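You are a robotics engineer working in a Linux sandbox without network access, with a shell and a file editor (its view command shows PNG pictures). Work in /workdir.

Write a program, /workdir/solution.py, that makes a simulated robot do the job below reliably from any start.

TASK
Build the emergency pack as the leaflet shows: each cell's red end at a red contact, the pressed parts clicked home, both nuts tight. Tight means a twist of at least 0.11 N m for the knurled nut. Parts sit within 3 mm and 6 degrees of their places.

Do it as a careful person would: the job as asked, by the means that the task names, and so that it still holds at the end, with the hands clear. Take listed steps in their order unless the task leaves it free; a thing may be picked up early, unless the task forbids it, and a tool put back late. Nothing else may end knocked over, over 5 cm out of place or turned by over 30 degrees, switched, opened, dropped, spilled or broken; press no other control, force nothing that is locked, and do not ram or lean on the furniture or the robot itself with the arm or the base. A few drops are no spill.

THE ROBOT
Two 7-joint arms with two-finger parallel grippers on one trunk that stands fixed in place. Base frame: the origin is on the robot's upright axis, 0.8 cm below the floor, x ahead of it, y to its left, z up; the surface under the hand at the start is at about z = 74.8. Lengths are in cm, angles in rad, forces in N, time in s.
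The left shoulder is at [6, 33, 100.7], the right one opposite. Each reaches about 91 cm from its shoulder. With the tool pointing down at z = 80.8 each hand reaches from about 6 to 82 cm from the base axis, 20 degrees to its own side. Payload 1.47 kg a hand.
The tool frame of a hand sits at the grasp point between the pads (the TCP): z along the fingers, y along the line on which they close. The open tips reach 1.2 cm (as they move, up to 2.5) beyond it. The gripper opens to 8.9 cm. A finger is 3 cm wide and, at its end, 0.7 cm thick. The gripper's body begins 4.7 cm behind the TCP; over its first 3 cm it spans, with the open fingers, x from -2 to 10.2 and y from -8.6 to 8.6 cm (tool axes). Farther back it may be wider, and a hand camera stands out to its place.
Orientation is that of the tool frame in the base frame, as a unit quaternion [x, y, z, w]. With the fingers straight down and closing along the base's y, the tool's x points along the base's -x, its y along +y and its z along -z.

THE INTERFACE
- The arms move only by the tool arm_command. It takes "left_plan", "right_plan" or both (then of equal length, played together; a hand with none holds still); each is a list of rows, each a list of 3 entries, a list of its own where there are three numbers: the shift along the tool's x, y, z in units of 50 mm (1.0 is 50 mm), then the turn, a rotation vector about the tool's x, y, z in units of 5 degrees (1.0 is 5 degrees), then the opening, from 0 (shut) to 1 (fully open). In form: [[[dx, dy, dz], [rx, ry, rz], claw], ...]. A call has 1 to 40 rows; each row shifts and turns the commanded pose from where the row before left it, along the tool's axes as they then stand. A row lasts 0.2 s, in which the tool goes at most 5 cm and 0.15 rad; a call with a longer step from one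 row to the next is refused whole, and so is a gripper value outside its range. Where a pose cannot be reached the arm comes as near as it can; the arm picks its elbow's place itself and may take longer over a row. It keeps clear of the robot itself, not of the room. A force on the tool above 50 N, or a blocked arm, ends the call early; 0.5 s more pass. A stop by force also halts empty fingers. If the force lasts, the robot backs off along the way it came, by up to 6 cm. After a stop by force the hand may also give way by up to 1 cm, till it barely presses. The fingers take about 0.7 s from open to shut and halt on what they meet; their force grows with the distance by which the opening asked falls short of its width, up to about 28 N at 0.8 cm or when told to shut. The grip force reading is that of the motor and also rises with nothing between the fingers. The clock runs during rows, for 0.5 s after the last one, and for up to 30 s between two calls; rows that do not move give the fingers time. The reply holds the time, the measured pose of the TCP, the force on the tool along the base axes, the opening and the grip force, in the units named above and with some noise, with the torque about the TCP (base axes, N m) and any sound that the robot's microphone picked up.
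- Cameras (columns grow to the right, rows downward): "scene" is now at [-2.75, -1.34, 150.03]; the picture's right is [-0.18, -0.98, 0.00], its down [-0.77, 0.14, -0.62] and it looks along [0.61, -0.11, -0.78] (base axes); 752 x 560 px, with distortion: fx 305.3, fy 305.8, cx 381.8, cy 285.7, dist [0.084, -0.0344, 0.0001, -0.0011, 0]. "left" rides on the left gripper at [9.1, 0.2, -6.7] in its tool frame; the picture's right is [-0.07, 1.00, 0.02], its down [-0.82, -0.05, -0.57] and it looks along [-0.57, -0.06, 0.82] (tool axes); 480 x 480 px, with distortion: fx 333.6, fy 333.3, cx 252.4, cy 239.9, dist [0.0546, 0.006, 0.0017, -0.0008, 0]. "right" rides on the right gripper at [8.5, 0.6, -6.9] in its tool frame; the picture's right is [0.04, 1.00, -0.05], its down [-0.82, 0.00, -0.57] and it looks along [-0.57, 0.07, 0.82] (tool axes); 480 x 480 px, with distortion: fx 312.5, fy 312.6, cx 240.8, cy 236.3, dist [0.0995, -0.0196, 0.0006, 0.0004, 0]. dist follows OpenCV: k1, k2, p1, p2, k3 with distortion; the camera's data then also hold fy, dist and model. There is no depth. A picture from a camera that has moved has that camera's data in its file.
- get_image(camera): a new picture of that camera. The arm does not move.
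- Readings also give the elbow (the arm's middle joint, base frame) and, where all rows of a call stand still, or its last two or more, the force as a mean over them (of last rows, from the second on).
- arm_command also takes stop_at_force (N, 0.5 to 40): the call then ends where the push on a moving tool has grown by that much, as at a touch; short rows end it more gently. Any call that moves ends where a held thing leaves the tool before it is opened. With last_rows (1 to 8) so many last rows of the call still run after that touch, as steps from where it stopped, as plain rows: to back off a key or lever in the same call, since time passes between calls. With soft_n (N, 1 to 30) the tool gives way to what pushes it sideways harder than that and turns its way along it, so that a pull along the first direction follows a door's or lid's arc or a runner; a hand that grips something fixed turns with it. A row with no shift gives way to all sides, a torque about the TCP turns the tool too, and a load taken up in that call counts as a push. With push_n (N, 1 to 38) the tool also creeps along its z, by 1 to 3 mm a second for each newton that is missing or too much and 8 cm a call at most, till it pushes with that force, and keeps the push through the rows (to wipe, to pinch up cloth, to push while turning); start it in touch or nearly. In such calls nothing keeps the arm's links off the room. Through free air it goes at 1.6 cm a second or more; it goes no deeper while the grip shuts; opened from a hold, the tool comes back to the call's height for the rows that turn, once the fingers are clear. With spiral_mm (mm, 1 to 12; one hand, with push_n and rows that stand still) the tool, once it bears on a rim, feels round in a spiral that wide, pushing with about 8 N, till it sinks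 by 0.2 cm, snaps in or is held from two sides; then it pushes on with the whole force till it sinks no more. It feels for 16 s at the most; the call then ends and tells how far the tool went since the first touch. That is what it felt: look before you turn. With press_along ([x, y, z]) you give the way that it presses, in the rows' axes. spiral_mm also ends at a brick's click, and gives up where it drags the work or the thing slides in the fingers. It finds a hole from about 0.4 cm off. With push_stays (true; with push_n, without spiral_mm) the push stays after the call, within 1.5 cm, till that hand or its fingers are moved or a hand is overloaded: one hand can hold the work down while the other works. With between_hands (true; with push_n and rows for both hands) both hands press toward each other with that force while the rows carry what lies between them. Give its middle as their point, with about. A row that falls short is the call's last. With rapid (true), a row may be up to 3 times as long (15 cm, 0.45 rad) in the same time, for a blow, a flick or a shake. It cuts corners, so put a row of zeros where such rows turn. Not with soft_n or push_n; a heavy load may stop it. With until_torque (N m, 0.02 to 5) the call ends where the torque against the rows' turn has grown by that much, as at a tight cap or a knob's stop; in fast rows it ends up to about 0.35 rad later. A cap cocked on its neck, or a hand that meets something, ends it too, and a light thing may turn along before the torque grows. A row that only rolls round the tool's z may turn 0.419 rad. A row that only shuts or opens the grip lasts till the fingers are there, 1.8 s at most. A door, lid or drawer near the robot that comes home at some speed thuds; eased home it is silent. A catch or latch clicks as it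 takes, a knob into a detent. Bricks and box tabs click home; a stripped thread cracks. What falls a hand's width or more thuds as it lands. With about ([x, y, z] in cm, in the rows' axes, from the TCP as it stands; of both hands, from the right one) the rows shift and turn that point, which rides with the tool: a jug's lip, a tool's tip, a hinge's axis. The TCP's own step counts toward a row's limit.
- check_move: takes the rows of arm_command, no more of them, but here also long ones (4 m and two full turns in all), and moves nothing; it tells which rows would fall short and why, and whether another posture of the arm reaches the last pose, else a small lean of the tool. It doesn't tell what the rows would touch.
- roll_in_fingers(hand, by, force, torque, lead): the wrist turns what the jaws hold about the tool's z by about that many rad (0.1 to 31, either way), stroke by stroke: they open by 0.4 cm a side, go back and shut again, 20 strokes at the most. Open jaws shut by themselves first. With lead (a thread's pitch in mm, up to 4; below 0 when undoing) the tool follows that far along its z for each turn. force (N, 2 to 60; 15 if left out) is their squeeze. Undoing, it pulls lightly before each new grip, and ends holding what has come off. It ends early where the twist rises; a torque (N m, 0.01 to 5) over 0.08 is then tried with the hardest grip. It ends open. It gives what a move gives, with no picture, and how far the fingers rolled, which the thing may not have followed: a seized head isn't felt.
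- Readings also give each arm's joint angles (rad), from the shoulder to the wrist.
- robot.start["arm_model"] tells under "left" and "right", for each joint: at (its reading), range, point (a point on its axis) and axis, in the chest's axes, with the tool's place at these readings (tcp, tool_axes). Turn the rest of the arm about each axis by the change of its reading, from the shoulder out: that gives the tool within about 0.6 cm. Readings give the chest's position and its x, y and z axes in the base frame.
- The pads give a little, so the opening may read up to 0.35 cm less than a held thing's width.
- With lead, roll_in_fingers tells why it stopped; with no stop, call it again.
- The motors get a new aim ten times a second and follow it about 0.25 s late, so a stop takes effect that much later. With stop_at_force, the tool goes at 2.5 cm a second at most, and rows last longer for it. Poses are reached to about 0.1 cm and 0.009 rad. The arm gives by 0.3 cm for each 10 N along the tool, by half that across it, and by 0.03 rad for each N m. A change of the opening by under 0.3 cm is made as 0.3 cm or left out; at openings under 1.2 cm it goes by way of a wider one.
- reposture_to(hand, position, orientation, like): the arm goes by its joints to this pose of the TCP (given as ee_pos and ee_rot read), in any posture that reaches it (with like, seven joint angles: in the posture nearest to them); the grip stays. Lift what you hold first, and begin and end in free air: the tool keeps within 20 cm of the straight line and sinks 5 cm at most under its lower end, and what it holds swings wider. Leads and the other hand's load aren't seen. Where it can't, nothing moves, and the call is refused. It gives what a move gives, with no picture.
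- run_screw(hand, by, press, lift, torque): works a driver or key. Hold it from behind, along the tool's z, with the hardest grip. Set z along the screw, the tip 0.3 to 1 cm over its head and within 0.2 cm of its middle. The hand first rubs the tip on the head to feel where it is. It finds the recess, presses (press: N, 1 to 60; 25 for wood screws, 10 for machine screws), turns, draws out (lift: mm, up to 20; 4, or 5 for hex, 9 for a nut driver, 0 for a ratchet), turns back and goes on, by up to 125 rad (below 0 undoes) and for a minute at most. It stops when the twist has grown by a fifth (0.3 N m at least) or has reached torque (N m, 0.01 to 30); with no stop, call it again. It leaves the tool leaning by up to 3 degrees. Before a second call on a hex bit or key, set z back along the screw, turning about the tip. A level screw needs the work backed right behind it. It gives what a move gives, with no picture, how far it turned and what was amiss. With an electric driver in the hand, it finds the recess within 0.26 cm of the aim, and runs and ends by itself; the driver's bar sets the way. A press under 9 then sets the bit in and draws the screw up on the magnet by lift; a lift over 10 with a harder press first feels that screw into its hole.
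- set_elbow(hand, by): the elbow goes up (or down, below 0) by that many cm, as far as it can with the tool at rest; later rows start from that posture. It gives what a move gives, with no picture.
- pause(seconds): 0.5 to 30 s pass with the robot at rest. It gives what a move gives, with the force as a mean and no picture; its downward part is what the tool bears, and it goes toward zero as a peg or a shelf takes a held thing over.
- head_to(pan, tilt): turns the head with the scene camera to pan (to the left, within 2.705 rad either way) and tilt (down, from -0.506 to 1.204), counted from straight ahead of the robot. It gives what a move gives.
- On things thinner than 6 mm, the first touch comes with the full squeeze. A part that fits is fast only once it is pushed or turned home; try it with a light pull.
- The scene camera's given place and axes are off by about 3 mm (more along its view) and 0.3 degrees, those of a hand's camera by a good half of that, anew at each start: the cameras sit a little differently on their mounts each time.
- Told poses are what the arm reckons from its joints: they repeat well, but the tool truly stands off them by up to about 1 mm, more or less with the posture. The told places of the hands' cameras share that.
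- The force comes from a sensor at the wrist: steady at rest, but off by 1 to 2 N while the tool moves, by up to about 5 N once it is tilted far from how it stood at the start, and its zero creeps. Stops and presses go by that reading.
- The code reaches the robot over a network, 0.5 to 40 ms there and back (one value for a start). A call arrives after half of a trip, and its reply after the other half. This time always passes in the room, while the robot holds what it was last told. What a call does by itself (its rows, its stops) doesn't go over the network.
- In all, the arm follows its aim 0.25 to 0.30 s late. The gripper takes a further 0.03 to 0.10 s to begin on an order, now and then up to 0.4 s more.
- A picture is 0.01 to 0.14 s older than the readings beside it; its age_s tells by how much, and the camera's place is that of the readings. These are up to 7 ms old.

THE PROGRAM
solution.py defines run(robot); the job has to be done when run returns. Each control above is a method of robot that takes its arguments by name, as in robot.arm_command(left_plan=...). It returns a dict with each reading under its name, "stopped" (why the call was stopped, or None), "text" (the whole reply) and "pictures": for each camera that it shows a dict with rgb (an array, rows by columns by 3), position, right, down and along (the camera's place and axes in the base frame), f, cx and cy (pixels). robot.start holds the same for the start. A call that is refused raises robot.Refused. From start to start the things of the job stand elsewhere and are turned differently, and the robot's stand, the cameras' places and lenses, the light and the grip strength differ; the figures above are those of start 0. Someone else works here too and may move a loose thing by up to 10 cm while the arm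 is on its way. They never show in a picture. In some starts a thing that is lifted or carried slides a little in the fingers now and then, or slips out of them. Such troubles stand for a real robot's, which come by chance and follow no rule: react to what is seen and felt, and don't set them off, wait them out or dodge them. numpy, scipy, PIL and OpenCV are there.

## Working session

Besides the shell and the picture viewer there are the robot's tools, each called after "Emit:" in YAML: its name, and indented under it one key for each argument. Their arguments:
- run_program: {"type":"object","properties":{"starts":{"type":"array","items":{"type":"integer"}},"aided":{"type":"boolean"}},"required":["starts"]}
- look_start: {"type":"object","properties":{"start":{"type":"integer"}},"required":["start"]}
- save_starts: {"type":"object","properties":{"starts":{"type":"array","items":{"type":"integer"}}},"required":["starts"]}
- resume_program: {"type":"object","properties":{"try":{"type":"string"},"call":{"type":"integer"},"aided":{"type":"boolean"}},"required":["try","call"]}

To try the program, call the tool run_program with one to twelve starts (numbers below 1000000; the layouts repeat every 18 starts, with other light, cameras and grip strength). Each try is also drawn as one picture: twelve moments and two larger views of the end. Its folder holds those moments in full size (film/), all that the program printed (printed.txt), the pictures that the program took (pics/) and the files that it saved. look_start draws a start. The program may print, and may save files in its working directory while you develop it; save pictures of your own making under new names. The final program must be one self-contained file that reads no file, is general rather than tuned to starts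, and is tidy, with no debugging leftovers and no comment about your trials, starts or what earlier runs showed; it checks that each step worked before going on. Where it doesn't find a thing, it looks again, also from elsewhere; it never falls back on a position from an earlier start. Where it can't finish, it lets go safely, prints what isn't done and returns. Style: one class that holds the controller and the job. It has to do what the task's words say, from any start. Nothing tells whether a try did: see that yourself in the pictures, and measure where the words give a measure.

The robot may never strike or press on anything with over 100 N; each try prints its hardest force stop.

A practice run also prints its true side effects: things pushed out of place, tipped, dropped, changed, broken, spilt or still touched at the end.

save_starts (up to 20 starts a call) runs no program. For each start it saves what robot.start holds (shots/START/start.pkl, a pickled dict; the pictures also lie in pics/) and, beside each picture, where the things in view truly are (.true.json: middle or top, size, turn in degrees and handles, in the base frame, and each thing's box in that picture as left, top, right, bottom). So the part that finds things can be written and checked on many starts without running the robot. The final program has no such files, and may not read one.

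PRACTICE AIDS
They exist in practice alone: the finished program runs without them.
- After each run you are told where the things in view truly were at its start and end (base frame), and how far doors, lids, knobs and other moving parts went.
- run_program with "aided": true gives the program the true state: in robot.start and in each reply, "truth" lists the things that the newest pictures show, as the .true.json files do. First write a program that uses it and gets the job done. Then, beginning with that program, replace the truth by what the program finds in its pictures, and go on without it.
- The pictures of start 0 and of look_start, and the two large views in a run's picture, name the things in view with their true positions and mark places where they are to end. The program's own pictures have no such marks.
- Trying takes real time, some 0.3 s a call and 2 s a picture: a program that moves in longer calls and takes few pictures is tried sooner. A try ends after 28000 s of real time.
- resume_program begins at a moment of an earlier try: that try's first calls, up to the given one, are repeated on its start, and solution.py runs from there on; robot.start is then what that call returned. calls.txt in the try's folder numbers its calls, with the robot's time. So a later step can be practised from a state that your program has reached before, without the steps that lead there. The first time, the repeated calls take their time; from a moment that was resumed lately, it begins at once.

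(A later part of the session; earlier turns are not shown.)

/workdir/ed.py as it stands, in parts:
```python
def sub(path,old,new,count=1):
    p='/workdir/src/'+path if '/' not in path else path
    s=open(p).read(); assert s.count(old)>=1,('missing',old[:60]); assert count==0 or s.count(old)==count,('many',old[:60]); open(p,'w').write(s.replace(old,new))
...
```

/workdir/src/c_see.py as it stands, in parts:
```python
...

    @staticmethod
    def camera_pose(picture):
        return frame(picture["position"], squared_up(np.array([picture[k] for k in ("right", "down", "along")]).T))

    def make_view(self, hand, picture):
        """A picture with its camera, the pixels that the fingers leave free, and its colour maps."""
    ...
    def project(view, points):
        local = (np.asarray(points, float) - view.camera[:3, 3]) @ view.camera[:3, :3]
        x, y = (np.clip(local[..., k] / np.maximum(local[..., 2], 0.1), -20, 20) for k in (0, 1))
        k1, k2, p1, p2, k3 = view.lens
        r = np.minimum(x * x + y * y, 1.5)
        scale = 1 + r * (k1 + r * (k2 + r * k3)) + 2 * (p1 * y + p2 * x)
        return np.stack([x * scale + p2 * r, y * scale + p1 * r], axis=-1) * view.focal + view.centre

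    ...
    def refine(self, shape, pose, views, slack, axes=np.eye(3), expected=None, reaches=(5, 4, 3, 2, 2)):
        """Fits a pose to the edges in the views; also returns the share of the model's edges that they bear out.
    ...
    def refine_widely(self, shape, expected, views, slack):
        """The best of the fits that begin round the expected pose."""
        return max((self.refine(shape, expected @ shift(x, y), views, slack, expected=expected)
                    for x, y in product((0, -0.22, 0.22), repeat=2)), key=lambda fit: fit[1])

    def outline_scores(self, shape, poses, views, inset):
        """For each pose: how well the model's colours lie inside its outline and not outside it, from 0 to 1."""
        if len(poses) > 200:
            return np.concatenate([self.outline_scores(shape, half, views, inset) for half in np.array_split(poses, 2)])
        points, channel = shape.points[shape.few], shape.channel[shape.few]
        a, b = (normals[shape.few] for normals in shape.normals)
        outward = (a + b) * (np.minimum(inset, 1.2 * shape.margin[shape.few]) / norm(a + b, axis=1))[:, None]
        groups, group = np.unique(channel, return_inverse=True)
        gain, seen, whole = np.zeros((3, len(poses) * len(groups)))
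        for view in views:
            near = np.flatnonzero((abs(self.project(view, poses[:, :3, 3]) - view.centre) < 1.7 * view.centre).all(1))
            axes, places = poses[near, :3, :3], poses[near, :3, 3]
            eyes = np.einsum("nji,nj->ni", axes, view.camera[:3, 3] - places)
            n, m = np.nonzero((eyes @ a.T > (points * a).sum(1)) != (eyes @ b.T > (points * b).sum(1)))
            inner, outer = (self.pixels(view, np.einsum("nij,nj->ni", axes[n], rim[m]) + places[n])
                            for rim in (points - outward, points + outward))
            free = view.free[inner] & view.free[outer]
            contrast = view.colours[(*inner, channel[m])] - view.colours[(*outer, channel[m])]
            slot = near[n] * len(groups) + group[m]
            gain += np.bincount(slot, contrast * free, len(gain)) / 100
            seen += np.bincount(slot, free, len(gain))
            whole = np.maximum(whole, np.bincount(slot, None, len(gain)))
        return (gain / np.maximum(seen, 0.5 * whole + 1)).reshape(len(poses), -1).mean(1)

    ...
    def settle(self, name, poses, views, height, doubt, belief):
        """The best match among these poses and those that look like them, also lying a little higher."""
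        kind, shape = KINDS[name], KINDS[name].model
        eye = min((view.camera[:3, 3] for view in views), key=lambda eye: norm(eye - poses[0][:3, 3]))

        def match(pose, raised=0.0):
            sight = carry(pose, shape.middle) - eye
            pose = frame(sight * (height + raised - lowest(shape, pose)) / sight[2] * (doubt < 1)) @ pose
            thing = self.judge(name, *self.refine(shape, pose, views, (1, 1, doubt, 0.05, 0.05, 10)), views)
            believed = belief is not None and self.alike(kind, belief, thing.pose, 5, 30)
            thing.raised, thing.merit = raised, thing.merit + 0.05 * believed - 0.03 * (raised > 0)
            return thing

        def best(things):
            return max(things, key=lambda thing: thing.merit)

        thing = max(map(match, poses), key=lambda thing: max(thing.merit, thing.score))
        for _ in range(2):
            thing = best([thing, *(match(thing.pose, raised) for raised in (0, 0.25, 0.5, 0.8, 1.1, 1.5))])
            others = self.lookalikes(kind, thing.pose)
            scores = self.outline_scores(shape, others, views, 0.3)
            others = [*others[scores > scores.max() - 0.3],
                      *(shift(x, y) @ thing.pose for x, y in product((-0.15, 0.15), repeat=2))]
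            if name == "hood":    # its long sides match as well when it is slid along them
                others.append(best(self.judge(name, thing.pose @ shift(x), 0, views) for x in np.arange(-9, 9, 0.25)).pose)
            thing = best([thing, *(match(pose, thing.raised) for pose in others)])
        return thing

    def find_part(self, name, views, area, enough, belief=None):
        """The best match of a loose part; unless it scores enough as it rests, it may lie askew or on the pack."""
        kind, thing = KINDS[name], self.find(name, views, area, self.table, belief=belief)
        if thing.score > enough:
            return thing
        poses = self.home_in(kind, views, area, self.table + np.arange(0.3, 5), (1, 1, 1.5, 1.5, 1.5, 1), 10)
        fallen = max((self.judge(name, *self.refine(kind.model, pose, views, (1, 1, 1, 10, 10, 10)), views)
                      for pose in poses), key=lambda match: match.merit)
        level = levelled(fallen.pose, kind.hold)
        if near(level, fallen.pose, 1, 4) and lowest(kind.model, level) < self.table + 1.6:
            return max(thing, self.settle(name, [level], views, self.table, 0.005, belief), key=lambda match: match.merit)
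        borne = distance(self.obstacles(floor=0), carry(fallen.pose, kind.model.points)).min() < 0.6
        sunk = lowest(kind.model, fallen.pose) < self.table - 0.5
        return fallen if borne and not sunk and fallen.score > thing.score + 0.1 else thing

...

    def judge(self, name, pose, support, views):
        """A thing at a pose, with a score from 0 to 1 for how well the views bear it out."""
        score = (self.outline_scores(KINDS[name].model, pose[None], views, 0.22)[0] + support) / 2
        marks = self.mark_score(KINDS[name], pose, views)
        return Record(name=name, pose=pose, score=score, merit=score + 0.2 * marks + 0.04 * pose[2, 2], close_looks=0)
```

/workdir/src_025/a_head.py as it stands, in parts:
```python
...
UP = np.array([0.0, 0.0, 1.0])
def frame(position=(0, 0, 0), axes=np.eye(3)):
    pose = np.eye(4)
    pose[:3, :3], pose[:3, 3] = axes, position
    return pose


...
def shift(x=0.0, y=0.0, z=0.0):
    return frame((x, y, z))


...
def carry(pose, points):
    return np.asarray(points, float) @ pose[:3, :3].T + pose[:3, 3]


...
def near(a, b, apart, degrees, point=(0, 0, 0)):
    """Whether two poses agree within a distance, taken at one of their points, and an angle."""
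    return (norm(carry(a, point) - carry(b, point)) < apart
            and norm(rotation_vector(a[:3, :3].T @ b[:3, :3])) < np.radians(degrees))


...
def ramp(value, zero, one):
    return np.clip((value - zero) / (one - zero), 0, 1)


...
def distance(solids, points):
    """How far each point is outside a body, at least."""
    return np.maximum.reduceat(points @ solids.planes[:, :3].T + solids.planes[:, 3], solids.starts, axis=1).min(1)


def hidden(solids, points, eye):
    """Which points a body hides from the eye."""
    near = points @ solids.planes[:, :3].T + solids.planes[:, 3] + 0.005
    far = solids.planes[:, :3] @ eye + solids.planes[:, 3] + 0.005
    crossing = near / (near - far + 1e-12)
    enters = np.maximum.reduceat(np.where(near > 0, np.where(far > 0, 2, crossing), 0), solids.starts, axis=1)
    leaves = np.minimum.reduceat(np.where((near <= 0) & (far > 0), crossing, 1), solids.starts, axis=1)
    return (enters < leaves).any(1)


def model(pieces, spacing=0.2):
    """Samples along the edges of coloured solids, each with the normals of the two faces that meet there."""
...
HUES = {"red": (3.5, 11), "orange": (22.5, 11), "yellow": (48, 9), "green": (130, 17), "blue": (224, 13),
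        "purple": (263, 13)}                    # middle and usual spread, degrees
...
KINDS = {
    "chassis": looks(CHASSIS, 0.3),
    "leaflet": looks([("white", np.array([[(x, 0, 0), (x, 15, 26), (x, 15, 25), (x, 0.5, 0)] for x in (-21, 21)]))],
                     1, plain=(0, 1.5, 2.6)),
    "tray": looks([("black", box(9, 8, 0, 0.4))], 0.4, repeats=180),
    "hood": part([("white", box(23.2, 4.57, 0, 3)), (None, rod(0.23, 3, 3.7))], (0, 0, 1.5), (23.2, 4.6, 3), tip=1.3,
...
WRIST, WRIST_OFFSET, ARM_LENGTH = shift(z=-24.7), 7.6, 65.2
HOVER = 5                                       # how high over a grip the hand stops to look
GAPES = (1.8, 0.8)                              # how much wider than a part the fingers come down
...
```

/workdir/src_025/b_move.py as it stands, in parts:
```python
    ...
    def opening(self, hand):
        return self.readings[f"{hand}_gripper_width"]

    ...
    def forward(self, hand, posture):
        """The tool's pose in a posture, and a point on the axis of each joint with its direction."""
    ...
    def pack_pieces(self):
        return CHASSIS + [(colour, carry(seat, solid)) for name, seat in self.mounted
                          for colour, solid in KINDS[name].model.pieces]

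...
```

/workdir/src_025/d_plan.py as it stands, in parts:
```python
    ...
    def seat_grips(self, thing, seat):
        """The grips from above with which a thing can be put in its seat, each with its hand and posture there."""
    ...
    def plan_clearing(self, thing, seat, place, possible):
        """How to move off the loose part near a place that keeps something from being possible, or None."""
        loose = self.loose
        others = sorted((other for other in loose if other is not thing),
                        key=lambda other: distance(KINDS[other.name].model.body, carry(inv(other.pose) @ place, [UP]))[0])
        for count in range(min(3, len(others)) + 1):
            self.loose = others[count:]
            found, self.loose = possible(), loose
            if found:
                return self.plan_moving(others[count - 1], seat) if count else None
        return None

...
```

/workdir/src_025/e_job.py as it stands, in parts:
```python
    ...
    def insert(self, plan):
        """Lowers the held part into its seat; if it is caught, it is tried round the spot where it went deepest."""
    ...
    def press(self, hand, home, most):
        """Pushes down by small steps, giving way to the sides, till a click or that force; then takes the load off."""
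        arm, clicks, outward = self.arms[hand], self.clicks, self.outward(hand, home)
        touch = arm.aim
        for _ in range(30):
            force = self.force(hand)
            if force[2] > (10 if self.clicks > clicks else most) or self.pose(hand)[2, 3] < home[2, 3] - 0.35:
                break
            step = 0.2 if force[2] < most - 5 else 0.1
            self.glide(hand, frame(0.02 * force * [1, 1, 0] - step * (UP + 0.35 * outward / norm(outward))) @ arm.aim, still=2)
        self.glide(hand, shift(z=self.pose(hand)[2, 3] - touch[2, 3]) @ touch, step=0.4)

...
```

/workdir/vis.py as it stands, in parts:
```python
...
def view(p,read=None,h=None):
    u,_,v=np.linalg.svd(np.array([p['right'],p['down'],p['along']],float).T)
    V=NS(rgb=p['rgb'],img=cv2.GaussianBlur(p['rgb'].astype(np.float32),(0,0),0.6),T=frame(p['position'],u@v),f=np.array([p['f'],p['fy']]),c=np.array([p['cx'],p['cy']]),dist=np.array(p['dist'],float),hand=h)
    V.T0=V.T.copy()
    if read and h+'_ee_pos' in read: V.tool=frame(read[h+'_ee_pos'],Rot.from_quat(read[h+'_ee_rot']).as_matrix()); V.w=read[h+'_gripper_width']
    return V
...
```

View /workdir/v/a.png

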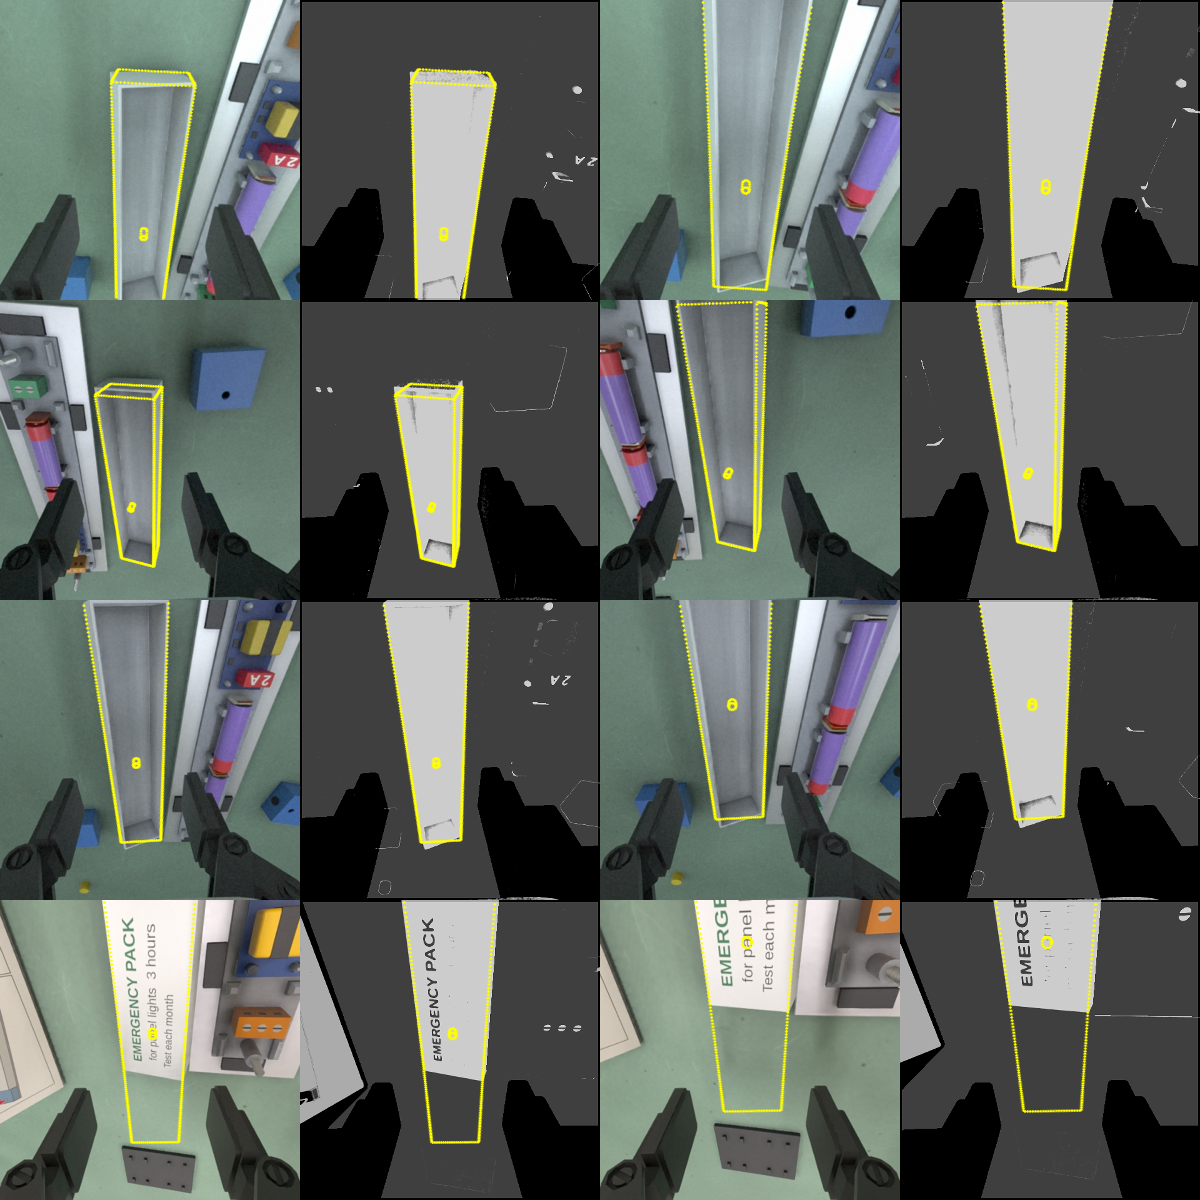

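```bash
cd /workdir && awk 'length > 120 {print FILENAME": "FNR": "$0}' src/*.py; grep -h "TROUBLE" runs/02[034]_*/log.txt | sed -E 's/^[^ ]+ [^ ]+ TROUBLE //' | sort | uniq -c | sort -rn; which pyflakes ruff pylint flake8 2>/dev/null
```

```text
src/a_head.py: 251:                  marks=[mark for y in (-0.46, 0.46) for mark in (((0, y, 1.5), UP, 0.3, 0.25), ((0, y, 0), -UP, 0.17, -0.2))],
src/a_head.py: 256:                 repeats=0, lead=1.7, seated=0.75, push=0, marks=[((0, 0, 2.2), UP, 0.26, -0.25), ((0, 0, 0), -UP, 0.26, -0.25)],
src/b_move.py: 15:         return Record(angles=np.array(told["at"]), limits=np.transpose(told["range"]), points=carry(chest, told["point"]),
src/b_move.py: 91:         return min(distance(obstacles, carry(tool, points)).min(), (distance(obstacles, links) - (10, 7, 7, 6, 5)).min())
src/b_move.py: 166:         """Postures for a clear way from above the hand to above the goal, at the lowest of these heights that has one."""
src/b_move.py: 194:             if not (short and near(self.forward(hand, stations[0])[0], goal, 0.5, 2) and abs(stations[0] - first).max() < 0.6):
src/c_see.py: 13:         view = Record(hand=hand, picture=picture, told=told, camera=told @ arm.camera_error, tool=told @ inv(arm.camera_mount),
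src/c_see.py: 37:         maps = [np.interp(abs((hue - middle + 180) % 360 - 180), (spread, 1.75 * spread, 1.75 * spread + 7), (1, 0.75, 0))
src/c_see.py: 41:         black = np.maximum(grey * ramp(brightness, 1.3, 1.05), ramp(brightness, 0.65, 0.45) * ramp(strength, 0.45, 0.35))
src/c_see.py: 307:                 others.append(best(self.judge(name, thing.pose @ shift(x), 0, views) for x in np.arange(-9, 9, 0.25)).pose)
src/c_see.py: 321:             return max(thing, self.settle(name, [level], views, self.table, 0.005, belief), key=lambda match: match.merit)
src/d_plan.py: 29:         for (hand, grip, end), spin, gape in product(self.seat_grips(thing, seat), range(0, 360, kind.repeats or 30), GAPES):
src/d_plan.py: 110:         """Adds to a plan the pose in which the thing is let go at the spot and that in which it ends, if there is one."""
src/d_plan.py: 126:                         key=lambda other: distance(KINDS[other.name].model.body, carry(inv(other.pose) @ place, [UP]))[0])
src/e_job.py: 93:         pose, support = self.refine_widely(model(self.pack_pieces(), 0.3), resting, views, (0.3, 0.3, doubt, 0.01, 0.01, 0.5))
src/e_job.py: 220:             self.glide(hand, frame(0.02 * force * [1, 1, 0] - step * (UP + 0.35 * outward / norm(outward))) @ arm.aim, still=2)
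     10 cover it slid in the fingers
     10 cell it slipped out of the fingers
      7 cover it slipped out of the fingers
      5 mains terminal it slipped out of the fingers
      4 nut it slipped out of the fingers
      4 hood it slipped out of the fingers
      4 fuse no hand can take it where it lies
      3 hood it slid in the fingers
      3 fuse the fingers did not close on it
      3 fuse it is not where it was seen
      3 board no hand can take it where it lies
      3 board it slipped out of the fingers
      2 mains terminal the fingers did not close on it
      2 lamp terminal it slid in the fingers
      2 lamp terminal it is not where it was seen
      2 fuse it slipped out of the fingers
      2 fuse it does not find its way into its seat
      1 nut it does not find its way into its seat
      1 cover stopped in row 8 (left hand): the held thing left the tool; the commanded pose is now the measured one
      1 cover stopped in row 2 (right hand): the held thing left the tool; the commanded pose is now the measured one
      1 cell it slid in the fingers
      1 cell it is not where it was seen
      1 cell it does not lie in the fingers as planned
      1 button it slipped out of the fingers
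      1 board it slid in the fingers
      1 board it does not find its way into its seat
```

```bash
cd /workdir && cat > /tmp/e.py <<'E'
import sys; sys.path.insert(0,'/workdir')
from ed import *
sub('a_head.py','''                 marks=[mark for y in (-0.46, 0.46) for mark in (((0, y, 1.5), UP, 0.3, 0.25), ((0, y, 0), -UP, 0.17, -0.2))],
''','''                 marks=[mark for y in (-0.46, 0.46)
                        for mark in (((0, y, 1.5), UP, 0.3, 0.25), ((0, y, 0), -UP, 0.17, -0.2))],
''')
sub('a_head.py','''                repeats=0, lead=1.7, seated=0.75, push=0, marks=[((0, 0, 2.2), UP, 0.26, -0.25), ((0, 0, 0), -UP, 0.26, -0.25)],
''','''                repeats=0, lead=1.7, seated=0.75, push=0,
                marks=[((0, 0, 2.2), UP, 0.26, -0.25), ((0, 0, 0), -UP, 0.26, -0.25)],
''')
sub('b_move.py','''        return Record(angles=np.array(told["at"]), limits=np.transpose(told["range"]), points=carry(chest, told["point"]),
                      axes=axes / norm(axes, axis=1)[:, None],
''','''        return Record(angles=np.array(told["at"]), limits=np.transpose(told["range"]),
                      points=carry(chest, told["point"]), axes=axes / norm(axes, axis=1)[:, None],
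''')
sub('b_move.py','''        return min(distance(obstacles, carry(tool, points)).min(), (distance(obstacles, links) - (10, 7, 7, 6, 5)).min())
''','''        return min(distance(obstacles, carry(tool, points)).min(), (distance(obstacles, links) - LINK_RADII).min())
''')
sub('a_head.py','''HOVER = 5   ''','''LINK_RADII = (10, 7, 7, 6, 5)                   # from the elbow to the hand
HOVER = 5   ''')
sub('b_move.py','''"""Postures for a clear way from above the hand to above the goal, at the lowest of these heights that has one."""''',
 '''"""Postures for a clear way from above the hand to above the goal, at the lowest height that has one."""''')
sub('b_move.py','''            if not (short and near(self.forward(hand, stations[0])[0], goal, 0.5, 2) and abs(stations[0] - first).max() < 0.6):
''','''            straight = short and near(self.forward(hand, stations[0])[0], goal, 0.5, 2)
            if not straight or abs(stations[0] - first).max() >= 0.6:
''')
sub('c_see.py','''        view = Record(hand=hand, picture=picture, told=told, camera=told @ arm.camera_error, tool=told @ inv(arm.camera_mount),
                      focal=np.array([picture["f"], picture["fy"]]), centre=np.array([picture["cx"], picture["cy"]]),
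                      lens=np.array(picture["dist"], float), opening=self.opening(hand),
''','''        view = Record(hand=hand, picture=picture, told=told, camera=told @ arm.camera_error,
                      tool=told @ inv(arm.camera_mount), opening=self.opening(hand),
                      focal=np.array([picture["f"], picture["fy"]]), centre=np.array([picture["cx"], picture["cy"]]),
                      lens=np.array(picture["dist"], float),
''')
sub('c_see.py','''        maps = [np.interp(abs((hue - middle + 180) % 360 - 180), (spread, 1.75 * spread, 1.75 * spread + 7), (1, 0.75, 0))
                * (ramp(strength, 0.22, 0.3) if name == "green" else ramp(strength, 0.13, 0.25))
                for name, (middle, spread) in HUES.items()]
        grey = ramp(unlike_table, 0.05, 0.11) * ramp(strength, 0.27, 0.2)
        black = np.maximum(grey * ramp(brightness, 1.3, 1.05), ramp(brightness, 0.65, 0.45) * ramp(strength, 0.45, 0.35))
        white = grey * ramp(brightness, 0.55, 0.85)
''','''        maps = []
        for name, (middle, spread) in HUES.items():
            off_hue = abs((hue - middle + 180) % 360 - 180)
            vivid = ramp(strength, 0.22, 0.3) if name == "green" else ramp(strength, 0.13, 0.25)
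            maps.append(vivid * np.interp(off_hue, (spread, 1.75 * spread, 1.75 * spread + 7), (1, 0.75, 0)))
        grey = ramp(unlike_table, 0.05, 0.11) * ramp(strength, 0.27, 0.2)
        dark = ramp(brightness, 0.65, 0.45) * ramp(strength, 0.45, 0.35)
        white, black = grey * ramp(brightness, 0.55, 0.85), np.maximum(grey * ramp(brightness, 1.3, 1.05), dark)
''')
sub('c_see.py','''                others.append(best(self.judge(name, thing.pose @ shift(x), 0, views) for x in np.arange(-9, 9, 0.25)).pose)
''','''                slid = (self.judge(name, thing.pose @ shift(x), 0, views) for x in np.arange(-9, 9, 0.25))
                others.append(best(slid).pose)
''')
sub('c_see.py','''        def best(things):
            return max(things, key=lambda thing: thing.merit)

''','')
sub('c_see.py','''        fallen = max((self.judge(name, *self.refine(kind.model, pose, views, (1, 1, 1, 10, 10, 10)), views)
                      for pose in poses), key=lambda match: match.merit)
''','''        fallen = self.best(self.judge(name, *self.refine(kind.model, pose, views, (1, 1, 1, 10, 10, 10)), views)
                           for pose in poses)
''')
sub('c_see.py','''            return max(thing, self.settle(name, [level], views, self.table, 0.005, belief), key=lambda match: match.merit)
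''','''            return self.best([thing, self.settle(name, [level], views, self.table, 0.005, belief)])
''')
sub('c_see.py','thing = best(','thing = self.best(',2)
sub('c_see.py','append(best(','append(self.best(')
sub('c_see.py','''    def judge(self''','''    @staticmethod
    def best(things):
        return max(things, key=lambda thing: thing.merit)

    def judge(self''')
sub('d_plan.py','''        for (hand, grip, end), spin, gape in product(self.seat_grips(thing, seat), range(0, 360, kind.repeats or 30), GAPES):
''','''        spins = range(0, 360, kind.repeats or 30)
        for (hand, grip, end), spin, gape in product(self.seat_grips(thing, seat), spins, GAPES):
''')
sub('d_plan.py','''"""Adds to a plan the pose in which the thing is let go at the spot and that in which it ends, if there is one."""''',
 '''"""Adds to a plan the poses in which the thing is let go and comes to rest at the spot, if it can be."""''')
sub('d_plan.py','''        loose = self.loose
        others = sorted((other for other in loose if other is not thing),
                        key=lambda other: distance(KINDS[other.name].model.body, carry(inv(other.pose) @ place, [UP]))[0])
''','''        def gap(other):
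            return distance(KINDS[other.name].model.body, carry(inv(other.pose) @ place, [UP]))[0]

        loose = self.loose
        others = sorted((other for other in loose if other is not thing), key=gap)
''')
sub('e_job.py','''        pose, support = self.refine_widely(model(self.pack_pieces(), 0.3), resting, views, (0.3, 0.3, doubt, 0.01, 0.01, 0.5))
''','''        pack = model(self.pack_pieces(), 0.3)
        pose, support = self.refine_widely(pack, resting, views, (0.3, 0.3, doubt, 0.01, 0.01, 0.5))
''')
sub('e_job.py','''        touch = arm.aim
''','''        touch, downward = arm.aim, -UP - 0.35 * outward / norm(outward)    # under load the arm bends outward
''')
sub('e_job.py','''frame(0.02 * force * [1, 1, 0] - step * (UP + 0.35 * outward / norm(outward)))''','''frame(step * downward + 0.02 * force * [1, 1, 0])''')
# names that hid the helper near()
sub('a_head.py','''    near = points @ solids.planes[:, :3].T + solids.planes[:, 3] + 0.005
    far = solids.planes[:, :3] @ eye + solids.planes[:, 3] + 0.005
    crossing = near / (near - far + 1e-12)
    enters = np.maximum.reduceat(np.where(near > 0, np.where(far > 0, 2, crossing), 0), solids.starts, axis=1)
    leaves = np.minimum.reduceat(np.where((near <= 0) & (far > 0), crossing, 1), solids.starts, axis=1)
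''','''    here = points @ solids.planes[:, :3].T + solids.planes[:, 3] + 0.005
    there = solids.planes[:, :3] @ eye + solids.planes[:, 3] + 0.005
    crossing = here / (here - there + 1e-12)
    enters = np.maximum.reduceat(np.where(here > 0, np.where(there > 0, 2, crossing), 0), solids.starts, axis=1)
    leaves = np.minimum.reduceat(np.where((here <= 0) & (there > 0), crossing, 1), solids.starts, axis=1)
''')
sub('c_see.py','''            near = np.flatnonzero((abs(self.project(view, poses[:, :3, 3]) - view.centre) < 1.7 * view.centre).all(1))
            axes, places = poses[near, :3, :3], poses[near, :3, 3]
''','''            shown = np.flatnonzero((abs(self.project(view, poses[:, :3, 3]) - view.centre) < 1.7 * view.centre).all(1))
            axes, places = poses[shown, :3, :3], poses[shown, :3, 3]
''')
sub('c_see.py','slot = near[n]','slot = shown[n]')
E
python3 /tmp/e.py && awk 'length > 120 {print FILENAME": "FNR": "$0}' src/*.py; ./mk.sh && export OMP_NUM_THREADS=1 && python3 t24.py && python3 t4b.py 024_start65 && python3 t1b.py 024_start64 024_start65 && sed -n 308,322p solution.py && grep -n -B2 -A2 -- "# -----" solution.py | sed -n 1,80p | cut -c1-60
```

```text
1344 solution.py
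base 92 MB 0s | views 157 MB 1s | chassis 158 MB 9s | leaflet 158 MB 11s | parts 169 MB 24s | askew hood 169 MB 28s | askew cover 169 MB 35s | askew board 169 MB 42s | [0.71, 0.77, 0.91, 0.76, 0.97, 0.96, 0.74, 0.79, 0.83, 0.97, 0.76, 0.84, 0.74, 0.79, 0.75]
024_start65 n 28 mean 0.90 77hoo.69+.36t0 79hoo:LOST.60 87hoo.64+.36t0 116cov.93+.05t180 118cov.98+.09t90
024_start64 12 ch 0.78 0.2 |
024_start65 12 ch 0.85 0.1 | main0.59/0.62@fuse

@cache
def hand_points(opening):
    return np.r_[wire(fingers(opening), 0.5), wire(PALM, 1.5)]


class PackBuilder:
    """Sees, plans and moves; a step that goes wrong raises RuntimeError and is taken up anew."""

    def __init__(self, robot):
        self.robot, self.readings = robot, dict(robot.start)
        self.random = np.random.default_rng(0)
        self.offsets = {hand: np.zeros(3) for hand in HANDS}
        self.arms = {hand: self.make_arm(hand) for hand in HANDS}
        self.table = ROUGH_TABLE_HEIGHT
18-
19-
20:# -------------------------------------------------------
21-
22-UP = np.array([0.0, 0.0, 1.0])
--
172-
173-
174:# ------------------------------------------------------
175-
176-HUES = {"red": (3.5, 11), "orange": (22.5, 11), "yellow"
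--
275-ROUGH_TABLE_HEIGHT = 74.4                       # where 
276-
277:# ------------------------------------------------------
278-
279-HANDS = ("left", "right")
--
348-        return np.array(self.readings[f"{hand}_joint ang
349-
350:    # --------------------------------------------------
351-
352-    def forward(self, hand, posture):
--
407-        return min(distance(obstacles, carry(tool, point
408-
409:    # --------------------------------------------------
410-
411-    def order(self, hand, aim, control, /, **arguments):
--
517-            raise RuntimeError("the arm did not get ther
518-
519:    # --------------------------------------------------
520-
521-    def look(self, hand):
--
661-        self.arms[hand].camera_error = frame(error[:3], 
662-
663:    # --------------------------------------------------
664-
665-    def model_edges(self, shape, pose, view, reach):
--
860-        return Record(name=name, pose=pose, score=score,
861-
862:    # --------------------------------------------------
863-
864-    def stance(self, hand, tool, width, gape, obstacles)
--
1011-        return shift(z=self.table - lowest(kind.model, 
1012-
1013:    # -------------------------------------------------
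1014-
1015-    def overview(self):
--
1128-        raise RuntimeError("it is not where it was seen
1129-
1130:    # -------------------------------------------------
1131-
1132-    def take(self, plan):
--
1270-        return support > 0.3 and near(pose, seat, 0.3, 
1271-
1272:    # -------------------------------------------------
1273-
1274-    def choose(self, name):
```

Emit:
run_program:
  starts: [76,77,78,79,80,81,82,83,84,85,86,87]

```text
start 76: the program ran to its end; ended at 1089 s after 649 calls; force stops 0; side effects: none; picture: runs/025_start76/film.png
truly, at the start (base frame, cm): end cover middle [46.2, 4.3, 74.7], turned -88.0 degrees; end cover middle [66.6, 21.7, 74.7], turned 35.0 degrees; charger board middle [60.8, 33.4, 74.7], turned 167.0 degrees; plug-in fuse middle [47.7, 16.7, 74.0], turned -76.0 degrees; battery cell middle [68.1, -31.8, 74.4], turned 132.0 degrees; mains terminal middle [75.1, -16.7, 74.3], turned 43.0 degrees; lamp terminal middle [66.6, -13.9, 74.3], turned 35.0 degrees; long hood middle [75.2, 1.8, 75.4], turned 95.0 degrees; test button middle [73.8, 18.2, 74.1], turned 148.0 degrees; knurled nut middle [47.9, -18.1, 74.6], turned 70.0 degrees; knurled nut middle [64.8, -26.5, 74.6], turned -110.0 degrees; pack chassis middle [60.7, -1.7, 76.1], turned -90.0 degrees
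truly, at the end (base frame, cm): end cover middle [45.8, 4.5, 74.7], turned -88.0 degrees; end cover middle [66.6, 21.7, 74.7], turned 35.0 degrees; charger board middle [60.7, 5.7, 75.8], turned -90.0 degrees; plug-in fuse middle [61.1, 3.9, 75.9], turned -90.0 degrees; battery cell middle [60.8, -8.5, 75.9], turned -90.0 degrees; battery cell middle [60.7, -1.3, 76.0], turned -91.0 degrees; mains terminal middle [60.7, 11.1, 75.7], turned 90.0 degrees; lamp terminal middle [60.8, -14.5, 75.7], turned 90.0 degrees; long hood middle [56.7, -1.0, 75.7], turned 91.0 degrees; test button middle [73.8, 18.2, 74.1], turned 148.0 degrees; knurled nut middle [47.9, -18.1, 74.6], turned 70.0 degrees; knurled nut middle [64.8, -26.5, 74.6], turned -110.0 degrees
fuse: it is fast, but not clearly seen in its seat
hood: it slipped out of the fingers
hood: no hand can take it where it lies
hood: no hand can take it where it lies
hood: no hand can take it where it lies
hood: no hand can take it where it lies
hood: no hand can take it where it lies
hood: no hand can take it where it lies
hood: no hand can take it where it lies
hood: no hand can take it where it lies
hood: no hand can take it where it lies
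hood: no hand can take it where it lies
hood: no hand can take it where it lies
Stopped: the hood could not be mounted. Not done: hood, button, cover, cover, nut, nut.

start 77: the program ran to its end; ended at 1250 s after 622 calls; force stops 0; side effects: none; picture: runs/025_start77/film.png
truly, at the start (base frame, cm): end cover middle [48.4, -21.6, 75.8], turned -95.0 degrees; end cover middle [61.1, -43.3, 75.8], turned -126.0 degrees; charger board middle [46.9, 16.3, 75.4], turned 136.0 degrees; plug-in fuse middle [66.9, -31.6, 75.1], turned 36.0 degrees; battery cell middle [54.4, 24.7, 75.5], turned -142.0 degrees; battery cell middle [64.2, 22.4, 75.5], turned 118.0 degrees; mains terminal middle [74.8, 20.4, 75.4], turned 84.0 degrees; lamp terminal middle [82.0, -32.9, 75.4], turned -63.0 degrees; long hood middle [69.7, 1.2, 76.5], turned -92.0 degrees; test button middle [80.0, 14.2, 75.2], turned -79.0 degrees; knurled nut middle [75.1, -13.1, 75.7], turned 59.0 degrees; knurled nut middle [71.7, -27.7, 75.7], turned -6.0 degrees; pack chassis middle [62.2, -4.4, 77.2], turned -95.0 degrees
truly, at the end (base frame, cm): end cover middle [63.5, 9.4, 76.9], turned 85.0 degrees; end cover middle [60.8, -18.2, 76.9], turned -96.0 degrees; long hood middle [62.2, -4.4, 77.6], turned -96.0 degrees; test button middle [62.2, -4.4, 79.3], turned -113.0 degrees; knurled nut middle [63.6, 10.4, 79.2], turned 95.0 degrees; knurled nut middle [60.7, -19.3, 79.2], turned 19.0 degrees
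lamp terminal: it slid in the fingers
The pack is built.

start 78: the program ran to its end; ended at 1113 s after 560 calls; force stops 0; side effects: none; picture: runs/025_start78/film.png
truly, at the start (base frame, cm): end cover middle [52.0, -8.8, 75.2], turned 78.0 degrees; end cover middle [74.7, -3.9, 75.2], turned 171.0 degrees; charger board middle [46.4, 23.2, 74.8], turned 29.0 degrees; plug-in fuse middle [60.8, 52.6, 74.5], turned -97.0 degrees; battery cell middle [75.4, 50.7, 74.9], turned 43.0 degrees; battery cell middle [67.5, 31.0, 74.9], turned -57.0 degrees; mains terminal middle [85.1, 39.8, 74.7], turned -75.0 degrees; lamp terminal middle [47.2, -0.7, 74.7], turned -89.0 degrees; long hood middle [75.6, 14.3, 75.8], turned -86.0 degrees; test button middle [48.5, -26.8, 74.6], turned 48.0 degrees; knurled nut middle [71.2, -17.8, 75.1], turned -174.0 degrees; knurled nut middle [73.0, -24.1, 75.1], turned 45.0 degrees; pack chassis middle [63.3, 4.9, 76.6], turned -87.0 degrees
truly, at the end (base frame, cm): end cover middle [64.0, -9.1, 76.3], turned -85.0 degrees; end cover middle [62.4, 18.7, 76.3], turned 93.0 degrees; long hood middle [63.3, 4.9, 76.9], turned -87.0 degrees; test button middle [63.3, 4.9, 78.7], turned 123.0 degrees; knurled nut middle [62.4, 19.7, 78.6], turned -108.0 degrees; knurled nut middle [64.1, -10.0, 78.6], turned 49.0 degrees
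The pack is built.

start 79: the program ran to its end; ended at 1051 s after 523 calls; force stops 0; side effects: none; picture: runs/025_start79/film.png
truly, at the start (base frame, cm): end cover middle [56.3, 33.6, 76.1], turned -51.0 degrees; end cover middle [62.8, -36.3, 76.1], turned -118.0 degrees; charger board middle [73.2, -29.6, 75.7], turned 33.0 degrees; plug-in fuse middle [42.2, -31.0, 75.4], turned -62.0 degrees; battery cell middle [53.2, 20.6, 75.8], turned 46.0 degrees; battery cell middle [68.5, 32.9, 76.3], turned 92.0 degrees; mains terminal middle [73.6, -17.8, 75.6], turned -1.0 degrees; lamp terminal middle [43.1, 16.9, 75.6], turned 117.0 degrees; long hood middle [70.4, 9.0, 76.7], turned 93.0 degrees; test button middle [43.9, -15.5, 75.5], turned 167.0 degrees; knurled nut middle [69.5, 24.2, 76.0], turned -125.0 degrees; knurled nut middle [71.4, -9.6, 76.0], turned 55.0 degrees; pack chassis middle [60.6, -2.0, 77.5], turned -88.0 degrees
truly, at the end (base frame, cm): end cover middle [59.9, 11.9, 77.2], turned 93.0 degrees; end cover middle [61.2, -15.9, 77.2], turned -88.0 degrees; long hood middle [60.6, -2.1, 77.8], turned 93.0 degrees; test button middle [60.6, -2.1, 79.6], turned 174.0 degrees; knurled nut middle [59.9, 12.8, 79.5], turned 179.0 degrees; knurled nut middle [61.3, -16.9, 79.5], turned 43.0 degrees
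The pack is built.

start 80: the program ran to its end; ended at 1727 s after 880 calls; force stops 0; side effects: none; picture: runs/025_start80/film.png
truly, at the start (base frame, cm): end cover middle [51.5, -19.0, 75.3], turned -68.0 degrees; end cover middle [65.1, -41.5, 75.3], turned -48.0 degrees; charger board middle [52.0, 12.8, 74.9], turned 120.0 degrees; plug-in fuse middle [70.4, 38.0, 74.6], turned 86.0 degrees; battery cell middle [64.6, 26.4, 74.9], turned -72.0 degrees; battery cell middle [84.6, 30.0, 74.9], turned -80.0 degrees; mains terminal middle [55.9, 31.5, 74.8], turned 92.0 degrees; lamp terminal middle [67.9, -32.6, 74.8], turned -176.0 degrees; long hood middle [73.8, 7.2, 75.9], turned -81.0 degrees; test button middle [76.5, -10.9, 74.7], turned -101.0 degrees; knurled nut middle [73.9, -14.8, 75.2], turned 123.0 degrees; knurled nut middle [69.9, -29.1, 75.2], turned 36.0 degrees; pack chassis middle [64.2, -2.7, 76.7], turned -92.0 degrees
truly, at the end (base frame, cm): end cover middle [64.7, 11.2, 76.4], turned 88.0 degrees; end cover middle [63.7, -16.6, 76.4], turned -92.0 degrees; long hood middle [64.2, -2.7, 77.0], turned -92.0 degrees; test button middle [64.2, -2.7, 78.8], turned -55.0 degrees; knurled nut middle [64.7, 12.2, 78.7], turned 146.0 degrees; knurled nut middle [63.6, -17.6, 78.7], turned 32.0 degrees
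board: it slipped out of the fingers
fuse: it slipped out of the fingers
hood: it does not find its way into its seat
The pack is built.

start 81: the program ran to its end; ended at 1141 s after 582 calls; force stops 0; side effects: none; picture: runs/025_start81/film.png
truly, at the start (base frame, cm): end cover middle [76.6, -26.6, 75.3], turned -83.0 degrees; end cover middle [48.4, 28.6, 75.3], turned 77.0 degrees; charger board middle [48.0, 0.8, 74.9], turned 145.0 degrees; plug-in fuse middle [77.7, -9.5, 74.6], turned 51.0 degrees; battery cell middle [48.9, 38.7, 75.0], turned 153.0 degrees; battery cell middle [70.4, 58.8, 75.0], turned -172.0 degrees; mains terminal middle [69.2, -11.6, 74.9], turned -29.0 degrees; lamp terminal middle [78.0, 16.4, 74.9], turned 68.0 degrees; long hood middle [47.6, 9.5, 76.0], turned 38.0 degrees; test button middle [53.7, 33.0, 74.7], turned -81.0 degrees; knurled nut middle [55.5, -22.1, 75.2], turned -163.0 degrees; knurled nut middle [69.4, -21.8, 75.2], turned -179.0 degrees; pack chassis middle [64.2, 10.5, 76.7], turned -90.0 degrees
truly, at the end (base frame, cm): end cover middle [64.2, -3.4, 76.4], turned -90.0 degrees; end cover middle [64.1, 24.3, 76.4], turned 90.0 degrees; long hood middle [64.1, 10.4, 77.1], turned 90.0 degrees; test button middle [64.1, 10.4, 78.8], turned -81.0 degrees; knurled nut middle [64.2, -4.5, 78.7], turned -145.0 degrees; knurled nut middle [64.1, 25.3, 78.7], turned -115.0 degrees
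The pack is built.

start 82: the program ran to its end; ended at 1267 s after 667 calls; force stops 0; side effects: none; picture: runs/025_start82/film.png
truly, at the start (base frame, cm): end cover middle [61.1, -18.7, 75.8], turned 95.0 degrees; end cover middle [67.5, 26.4, 75.8], turned 95.0 degrees; charger board middle [68.3, -17.0, 75.5], turned 12.0 degrees; plug-in fuse middle [74.7, -29.7, 75.1], turned -52.0 degrees; battery cell middle [68.0, 51.4, 75.5], turned -148.0 degrees; battery cell middle [81.1, 45.0, 75.5], turned -126.0 degrees; mains terminal middle [47.8, 18.3, 75.4], turned -10.0 degrees; lamp terminal middle [76.7, -18.6, 75.4], turned -36.0 degrees; long hood middle [73.3, 8.6, 76.5], turned -88.0 degrees; test button middle [56.3, 35.5, 75.2], turned -171.0 degrees; knurled nut middle [79.9, -6.9, 75.7], turned -77.0 degrees; knurled nut middle [65.8, -33.2, 75.7], turned 9.0 degrees; pack chassis middle [61.9, 5.2, 77.2], turned -84.0 degrees
truly, at the end (base frame, cm): end cover middle [63.5, -8.6, 76.9], turned -84.0 degrees; end cover middle [60.3, 19.0, 76.9], turned 97.0 degrees; long hood middle [61.9, 5.2, 77.6], turned -84.0 degrees; test button middle [61.9, 5.2, 79.4], turned 146.0 degrees; knurled nut middle [60.3, 20.0, 79.2], turned -5.0 degrees; knurled nut middle [63.5, -9.6, 79.2], turned 9.0 degrees
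nut: it slipped out of the fingers
nut: it slid in the fingers
The pack is built.

start 83: the program ran to its end; ended at 1412 s after 741 calls; force stops 0; side effects: none; picture: runs/025_start83/film.png
truly, at the start (base frame, cm): end cover middle [60.8, -21.3, 75.3], turned -114.0 degrees; end cover middle [62.1, -36.4, 75.3], turned -123.0 degrees; charger board middle [70.7, 28.0, 74.9], turned -47.0 degrees; plug-in fuse middle [71.0, -18.5, 74.6], turned -129.0 degrees; battery cell middle [51.2, 46.6, 75.0], turned 4.0 degrees; battery cell middle [67.5, 33.8, 75.0], turned 176.0 degrees; mains terminal middle [91.8, -18.8, 74.8], turned 164.0 degrees; lamp terminal middle [60.9, 27.1, 74.8], turned -49.0 degrees; long hood middle [72.3, 9.5, 75.9], turned -83.0 degrees; test button middle [49.2, 31.1, 74.7], turned 18.0 degrees; knurled nut middle [76.9, -28.6, 75.2], turned 122.0 degrees; knurled nut middle [73.7, -12.2, 75.2], turned -20.0 degrees; pack chassis middle [65.7, 4.2, 76.7], turned -85.0 degrees
truly, at the end (base frame, cm): end cover middle [64.4, 18.1, 76.4], turned 99.0 degrees; end cover middle [67.0, -9.6, 76.4], turned -85.0 degrees; long hood middle [65.6, 4.2, 77.0], turned -85.0 degrees; test button middle [65.6, 4.2, 78.8], turned -70.0 degrees; knurled nut middle [67.0, -10.6, 78.7], turned 120.0 degrees; knurled nut middle [64.2, 19.0, 78.7], turned 9.0 degrees
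cover: it slipped out of the fingers
cover: it slid in the fingers
The pack is built.

start 84: the program ran to its end; ended at 1169 s after 583 calls; force stops 0; side effects: none; picture: runs/025_start84/film.png
truly, at the start (base frame, cm): end cover middle [34.5, -15.4, 75.8], turned 143.0 degrees; end cover middle [46.6, -15.7, 75.8], turned 69.0 degrees; charger board middle [64.9, 37.4, 75.5], turned 27.0 degrees; plug-in fuse middle [88.6, 26.2, 75.1], turned 160.0 degrees; battery cell middle [63.9, 28.5, 75.5], turned -69.0 degrees; battery cell middle [78.1, 13.9, 75.5], turned -98.0 degrees; mains terminal middle [49.3, 0.2, 75.4], turned -128.0 degrees; lamp terminal middle [67.2, -38.9, 75.4], turned 119.0 degrees; long hood middle [73.9, -14.1, 76.5], turned 81.0 degrees; test button middle [58.2, -35.3, 75.2], turned -141.0 degrees; knurled nut middle [52.7, -6.0, 75.7], turned -10.0 degrees; pack chassis middle [62.5, -8.5, 77.2], turned -97.0 degrees
truly, at the end (base frame, cm): end cover middle [64.2, 5.3, 76.9], turned 83.0 degrees; end cover middle [60.9, -22.3, 76.9], turned -97.0 degrees; long hood middle [62.5, -8.5, 77.6], turned 83.0 degrees; test button middle [62.5, -8.5, 79.4], turned -101.0 degrees; knurled nut middle [64.3, 6.3, 79.2], turned -1.0 degrees; knurled nut middle [60.7, -23.3, 79.2], turned -36.0 degrees
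nut: it is fast, but not clearly seen in its seat
The pack is built.

start 85: the program ran to its end; ended at 1082 s after 542 calls; force stops 0; side effects: none; picture: runs/025_start85/film.png
truly, at the start (base frame, cm): end cover middle [39.2, -35.7, 75.6], turned -158.0 degrees; end cover middle [47.9, -7.1, 75.6], turned -25.0 degrees; charger board middle [44.0, 17.6, 75.3], turned -151.0 degrees; plug-in fuse middle [53.5, 16.8, 74.9], turned -82.0 degrees; battery cell middle [60.7, 24.7, 75.3], turned 117.0 degrees; battery cell middle [75.8, 32.5, 75.8], turned -84.0 degrees; mains terminal middle [64.3, -28.4, 75.2], turned 59.0 degrees; lamp terminal middle [53.2, -24.8, 75.2], turned -126.0 degrees; long hood middle [72.7, 9.3, 76.3], turned 73.0 degrees; test button middle [68.4, 41.5, 75.0], turned 35.0 degrees; knurled nut middle [51.6, 7.3, 75.5], turned -62.0 degrees; knurled nut middle [65.9, -35.4, 75.5], turned -27.0 degrees; pack chassis middle [61.0, -4.4, 77.0], turned -95.0 degrees
truly, at the end (base frame, cm): end cover middle [59.8, -18.4, 76.7], turned -95.0 degrees; end cover middle [62.2, 9.4, 76.7], turned 84.0 degrees; long hood middle [61.0, -4.5, 77.4], turned 85.0 degrees; test button middle [61.0, -4.5, 79.1], turned 2.0 degrees; knurled nut middle [62.4, 10.4, 79.0], turned -75.0 degrees; knurled nut middle [59.6, -19.3, 79.0], turned -29.0 degrees
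The pack is built.

start 86: the program ran to its end; ended at 1590 s after 834 calls; force stops 0; side effects: none; picture: runs/025_start86/film.png
truly, at the start (base frame, cm): end cover middle [55.2, -16.4, 75.7], turned -136.0 degrees; end cover middle [74.2, -23.3, 75.7], turned -108.0 degrees; charger board middle [52.4, 39.4, 75.4], turned 160.0 degrees; plug-in fuse middle [50.7, 2.6, 75.0], turned 176.0 degrees; battery cell middle [68.3, 31.1, 75.4], turned 148.0 degrees; battery cell middle [72.9, 39.3, 75.4], turned 64.0 degrees; mains terminal middle [46.7, 18.8, 75.3], turned -39.0 degrees; lamp terminal middle [81.1, -14.3, 75.3], turned -170.0 degrees; long hood middle [71.6, 14.1, 76.4], turned -98.0 degrees; test button middle [49.6, 47.7, 75.1], turned -38.0 degrees; knurled nut middle [69.2, -5.6, 75.6], turned -50.0 degrees; knurled nut middle [69.4, -9.5, 75.6], turned -179.0 degrees; pack chassis middle [58.4, 10.8, 77.1], turned -89.0 degrees
truly, at the end (base frame, cm): end cover middle [58.0, 24.7, 76.8], turned 91.0 degrees; end cover middle [58.8, -3.2, 76.8], turned -89.0 degrees; long hood middle [58.4, 10.8, 77.5], turned -89.0 degrees; test button middle [58.4, 10.8, 79.3], turned -40.0 degrees; knurled nut middle [58.1, 25.7, 79.1], turned -7.0 degrees; knurled nut middle [58.7, -4.1, 79.1], turned -173.0 degrees
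mains terminal: it slipped out of the fingers
mains terminal: it slipped out of the fingers
mains terminal: it slipped out of the fingers
cover: it slid in the fingers
cover: it slid in the fingers
cover: it slipped out of the fingers
cover: it slipped out of the fingers
The pack is built.

start 87: the program ran to its end; ended at 1172 s after 595 calls; force stops 0; side effects: none; picture: runs/025_start87/film.png
truly, at the start (base frame, cm): end cover middle [73.8, 54.2, 75.7], turned -18.0 degrees; end cover middle [54.4, -13.7, 75.7], turned -5.0 degrees; charger board middle [43.1, 41.8, 75.3], turned -94.0 degrees; plug-in fuse middle [35.9, -27.7, 75.0], turned -142.0 degrees; battery cell middle [67.5, 29.6, 75.4], turned -132.0 degrees; battery cell middle [68.0, 40.0, 75.7], turned 108.0 degrees; mains terminal middle [74.3, 1.9, 75.3], turned -139.0 degrees; lamp terminal middle [54.2, -25.4, 75.3], turned 48.0 degrees; long hood middle [67.1, 10.9, 76.4], turned 101.0 degrees; test button middle [72.9, 18.8, 75.1], turned -165.0 degrees; knurled nut middle [46.5, 10.2, 75.6], turned 5.0 degrees; knurled nut middle [67.2, -7.8, 75.6], turned -70.0 degrees; pack chassis middle [57.0, 11.5, 77.1], turned -89.0 degrees
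truly, at the end (base frame, cm): end cover middle [56.7, 25.3, 76.8], turned 91.0 degrees; end cover middle [57.2, -2.5, 76.8], turned -89.0 degrees; long hood middle [56.9, 11.4, 77.5], turned 91.0 degrees; test button middle [56.9, 11.4, 79.2], turned -171.0 degrees; knurled nut middle [56.7, 26.3, 79.1], turned 3.0 degrees; knurled nut middle [57.2, -3.5, 79.1], turned -68.0 degrees
mains terminal: it slipped out of the fingers
cover: it slipped out of the fingers
The pack is built.
```

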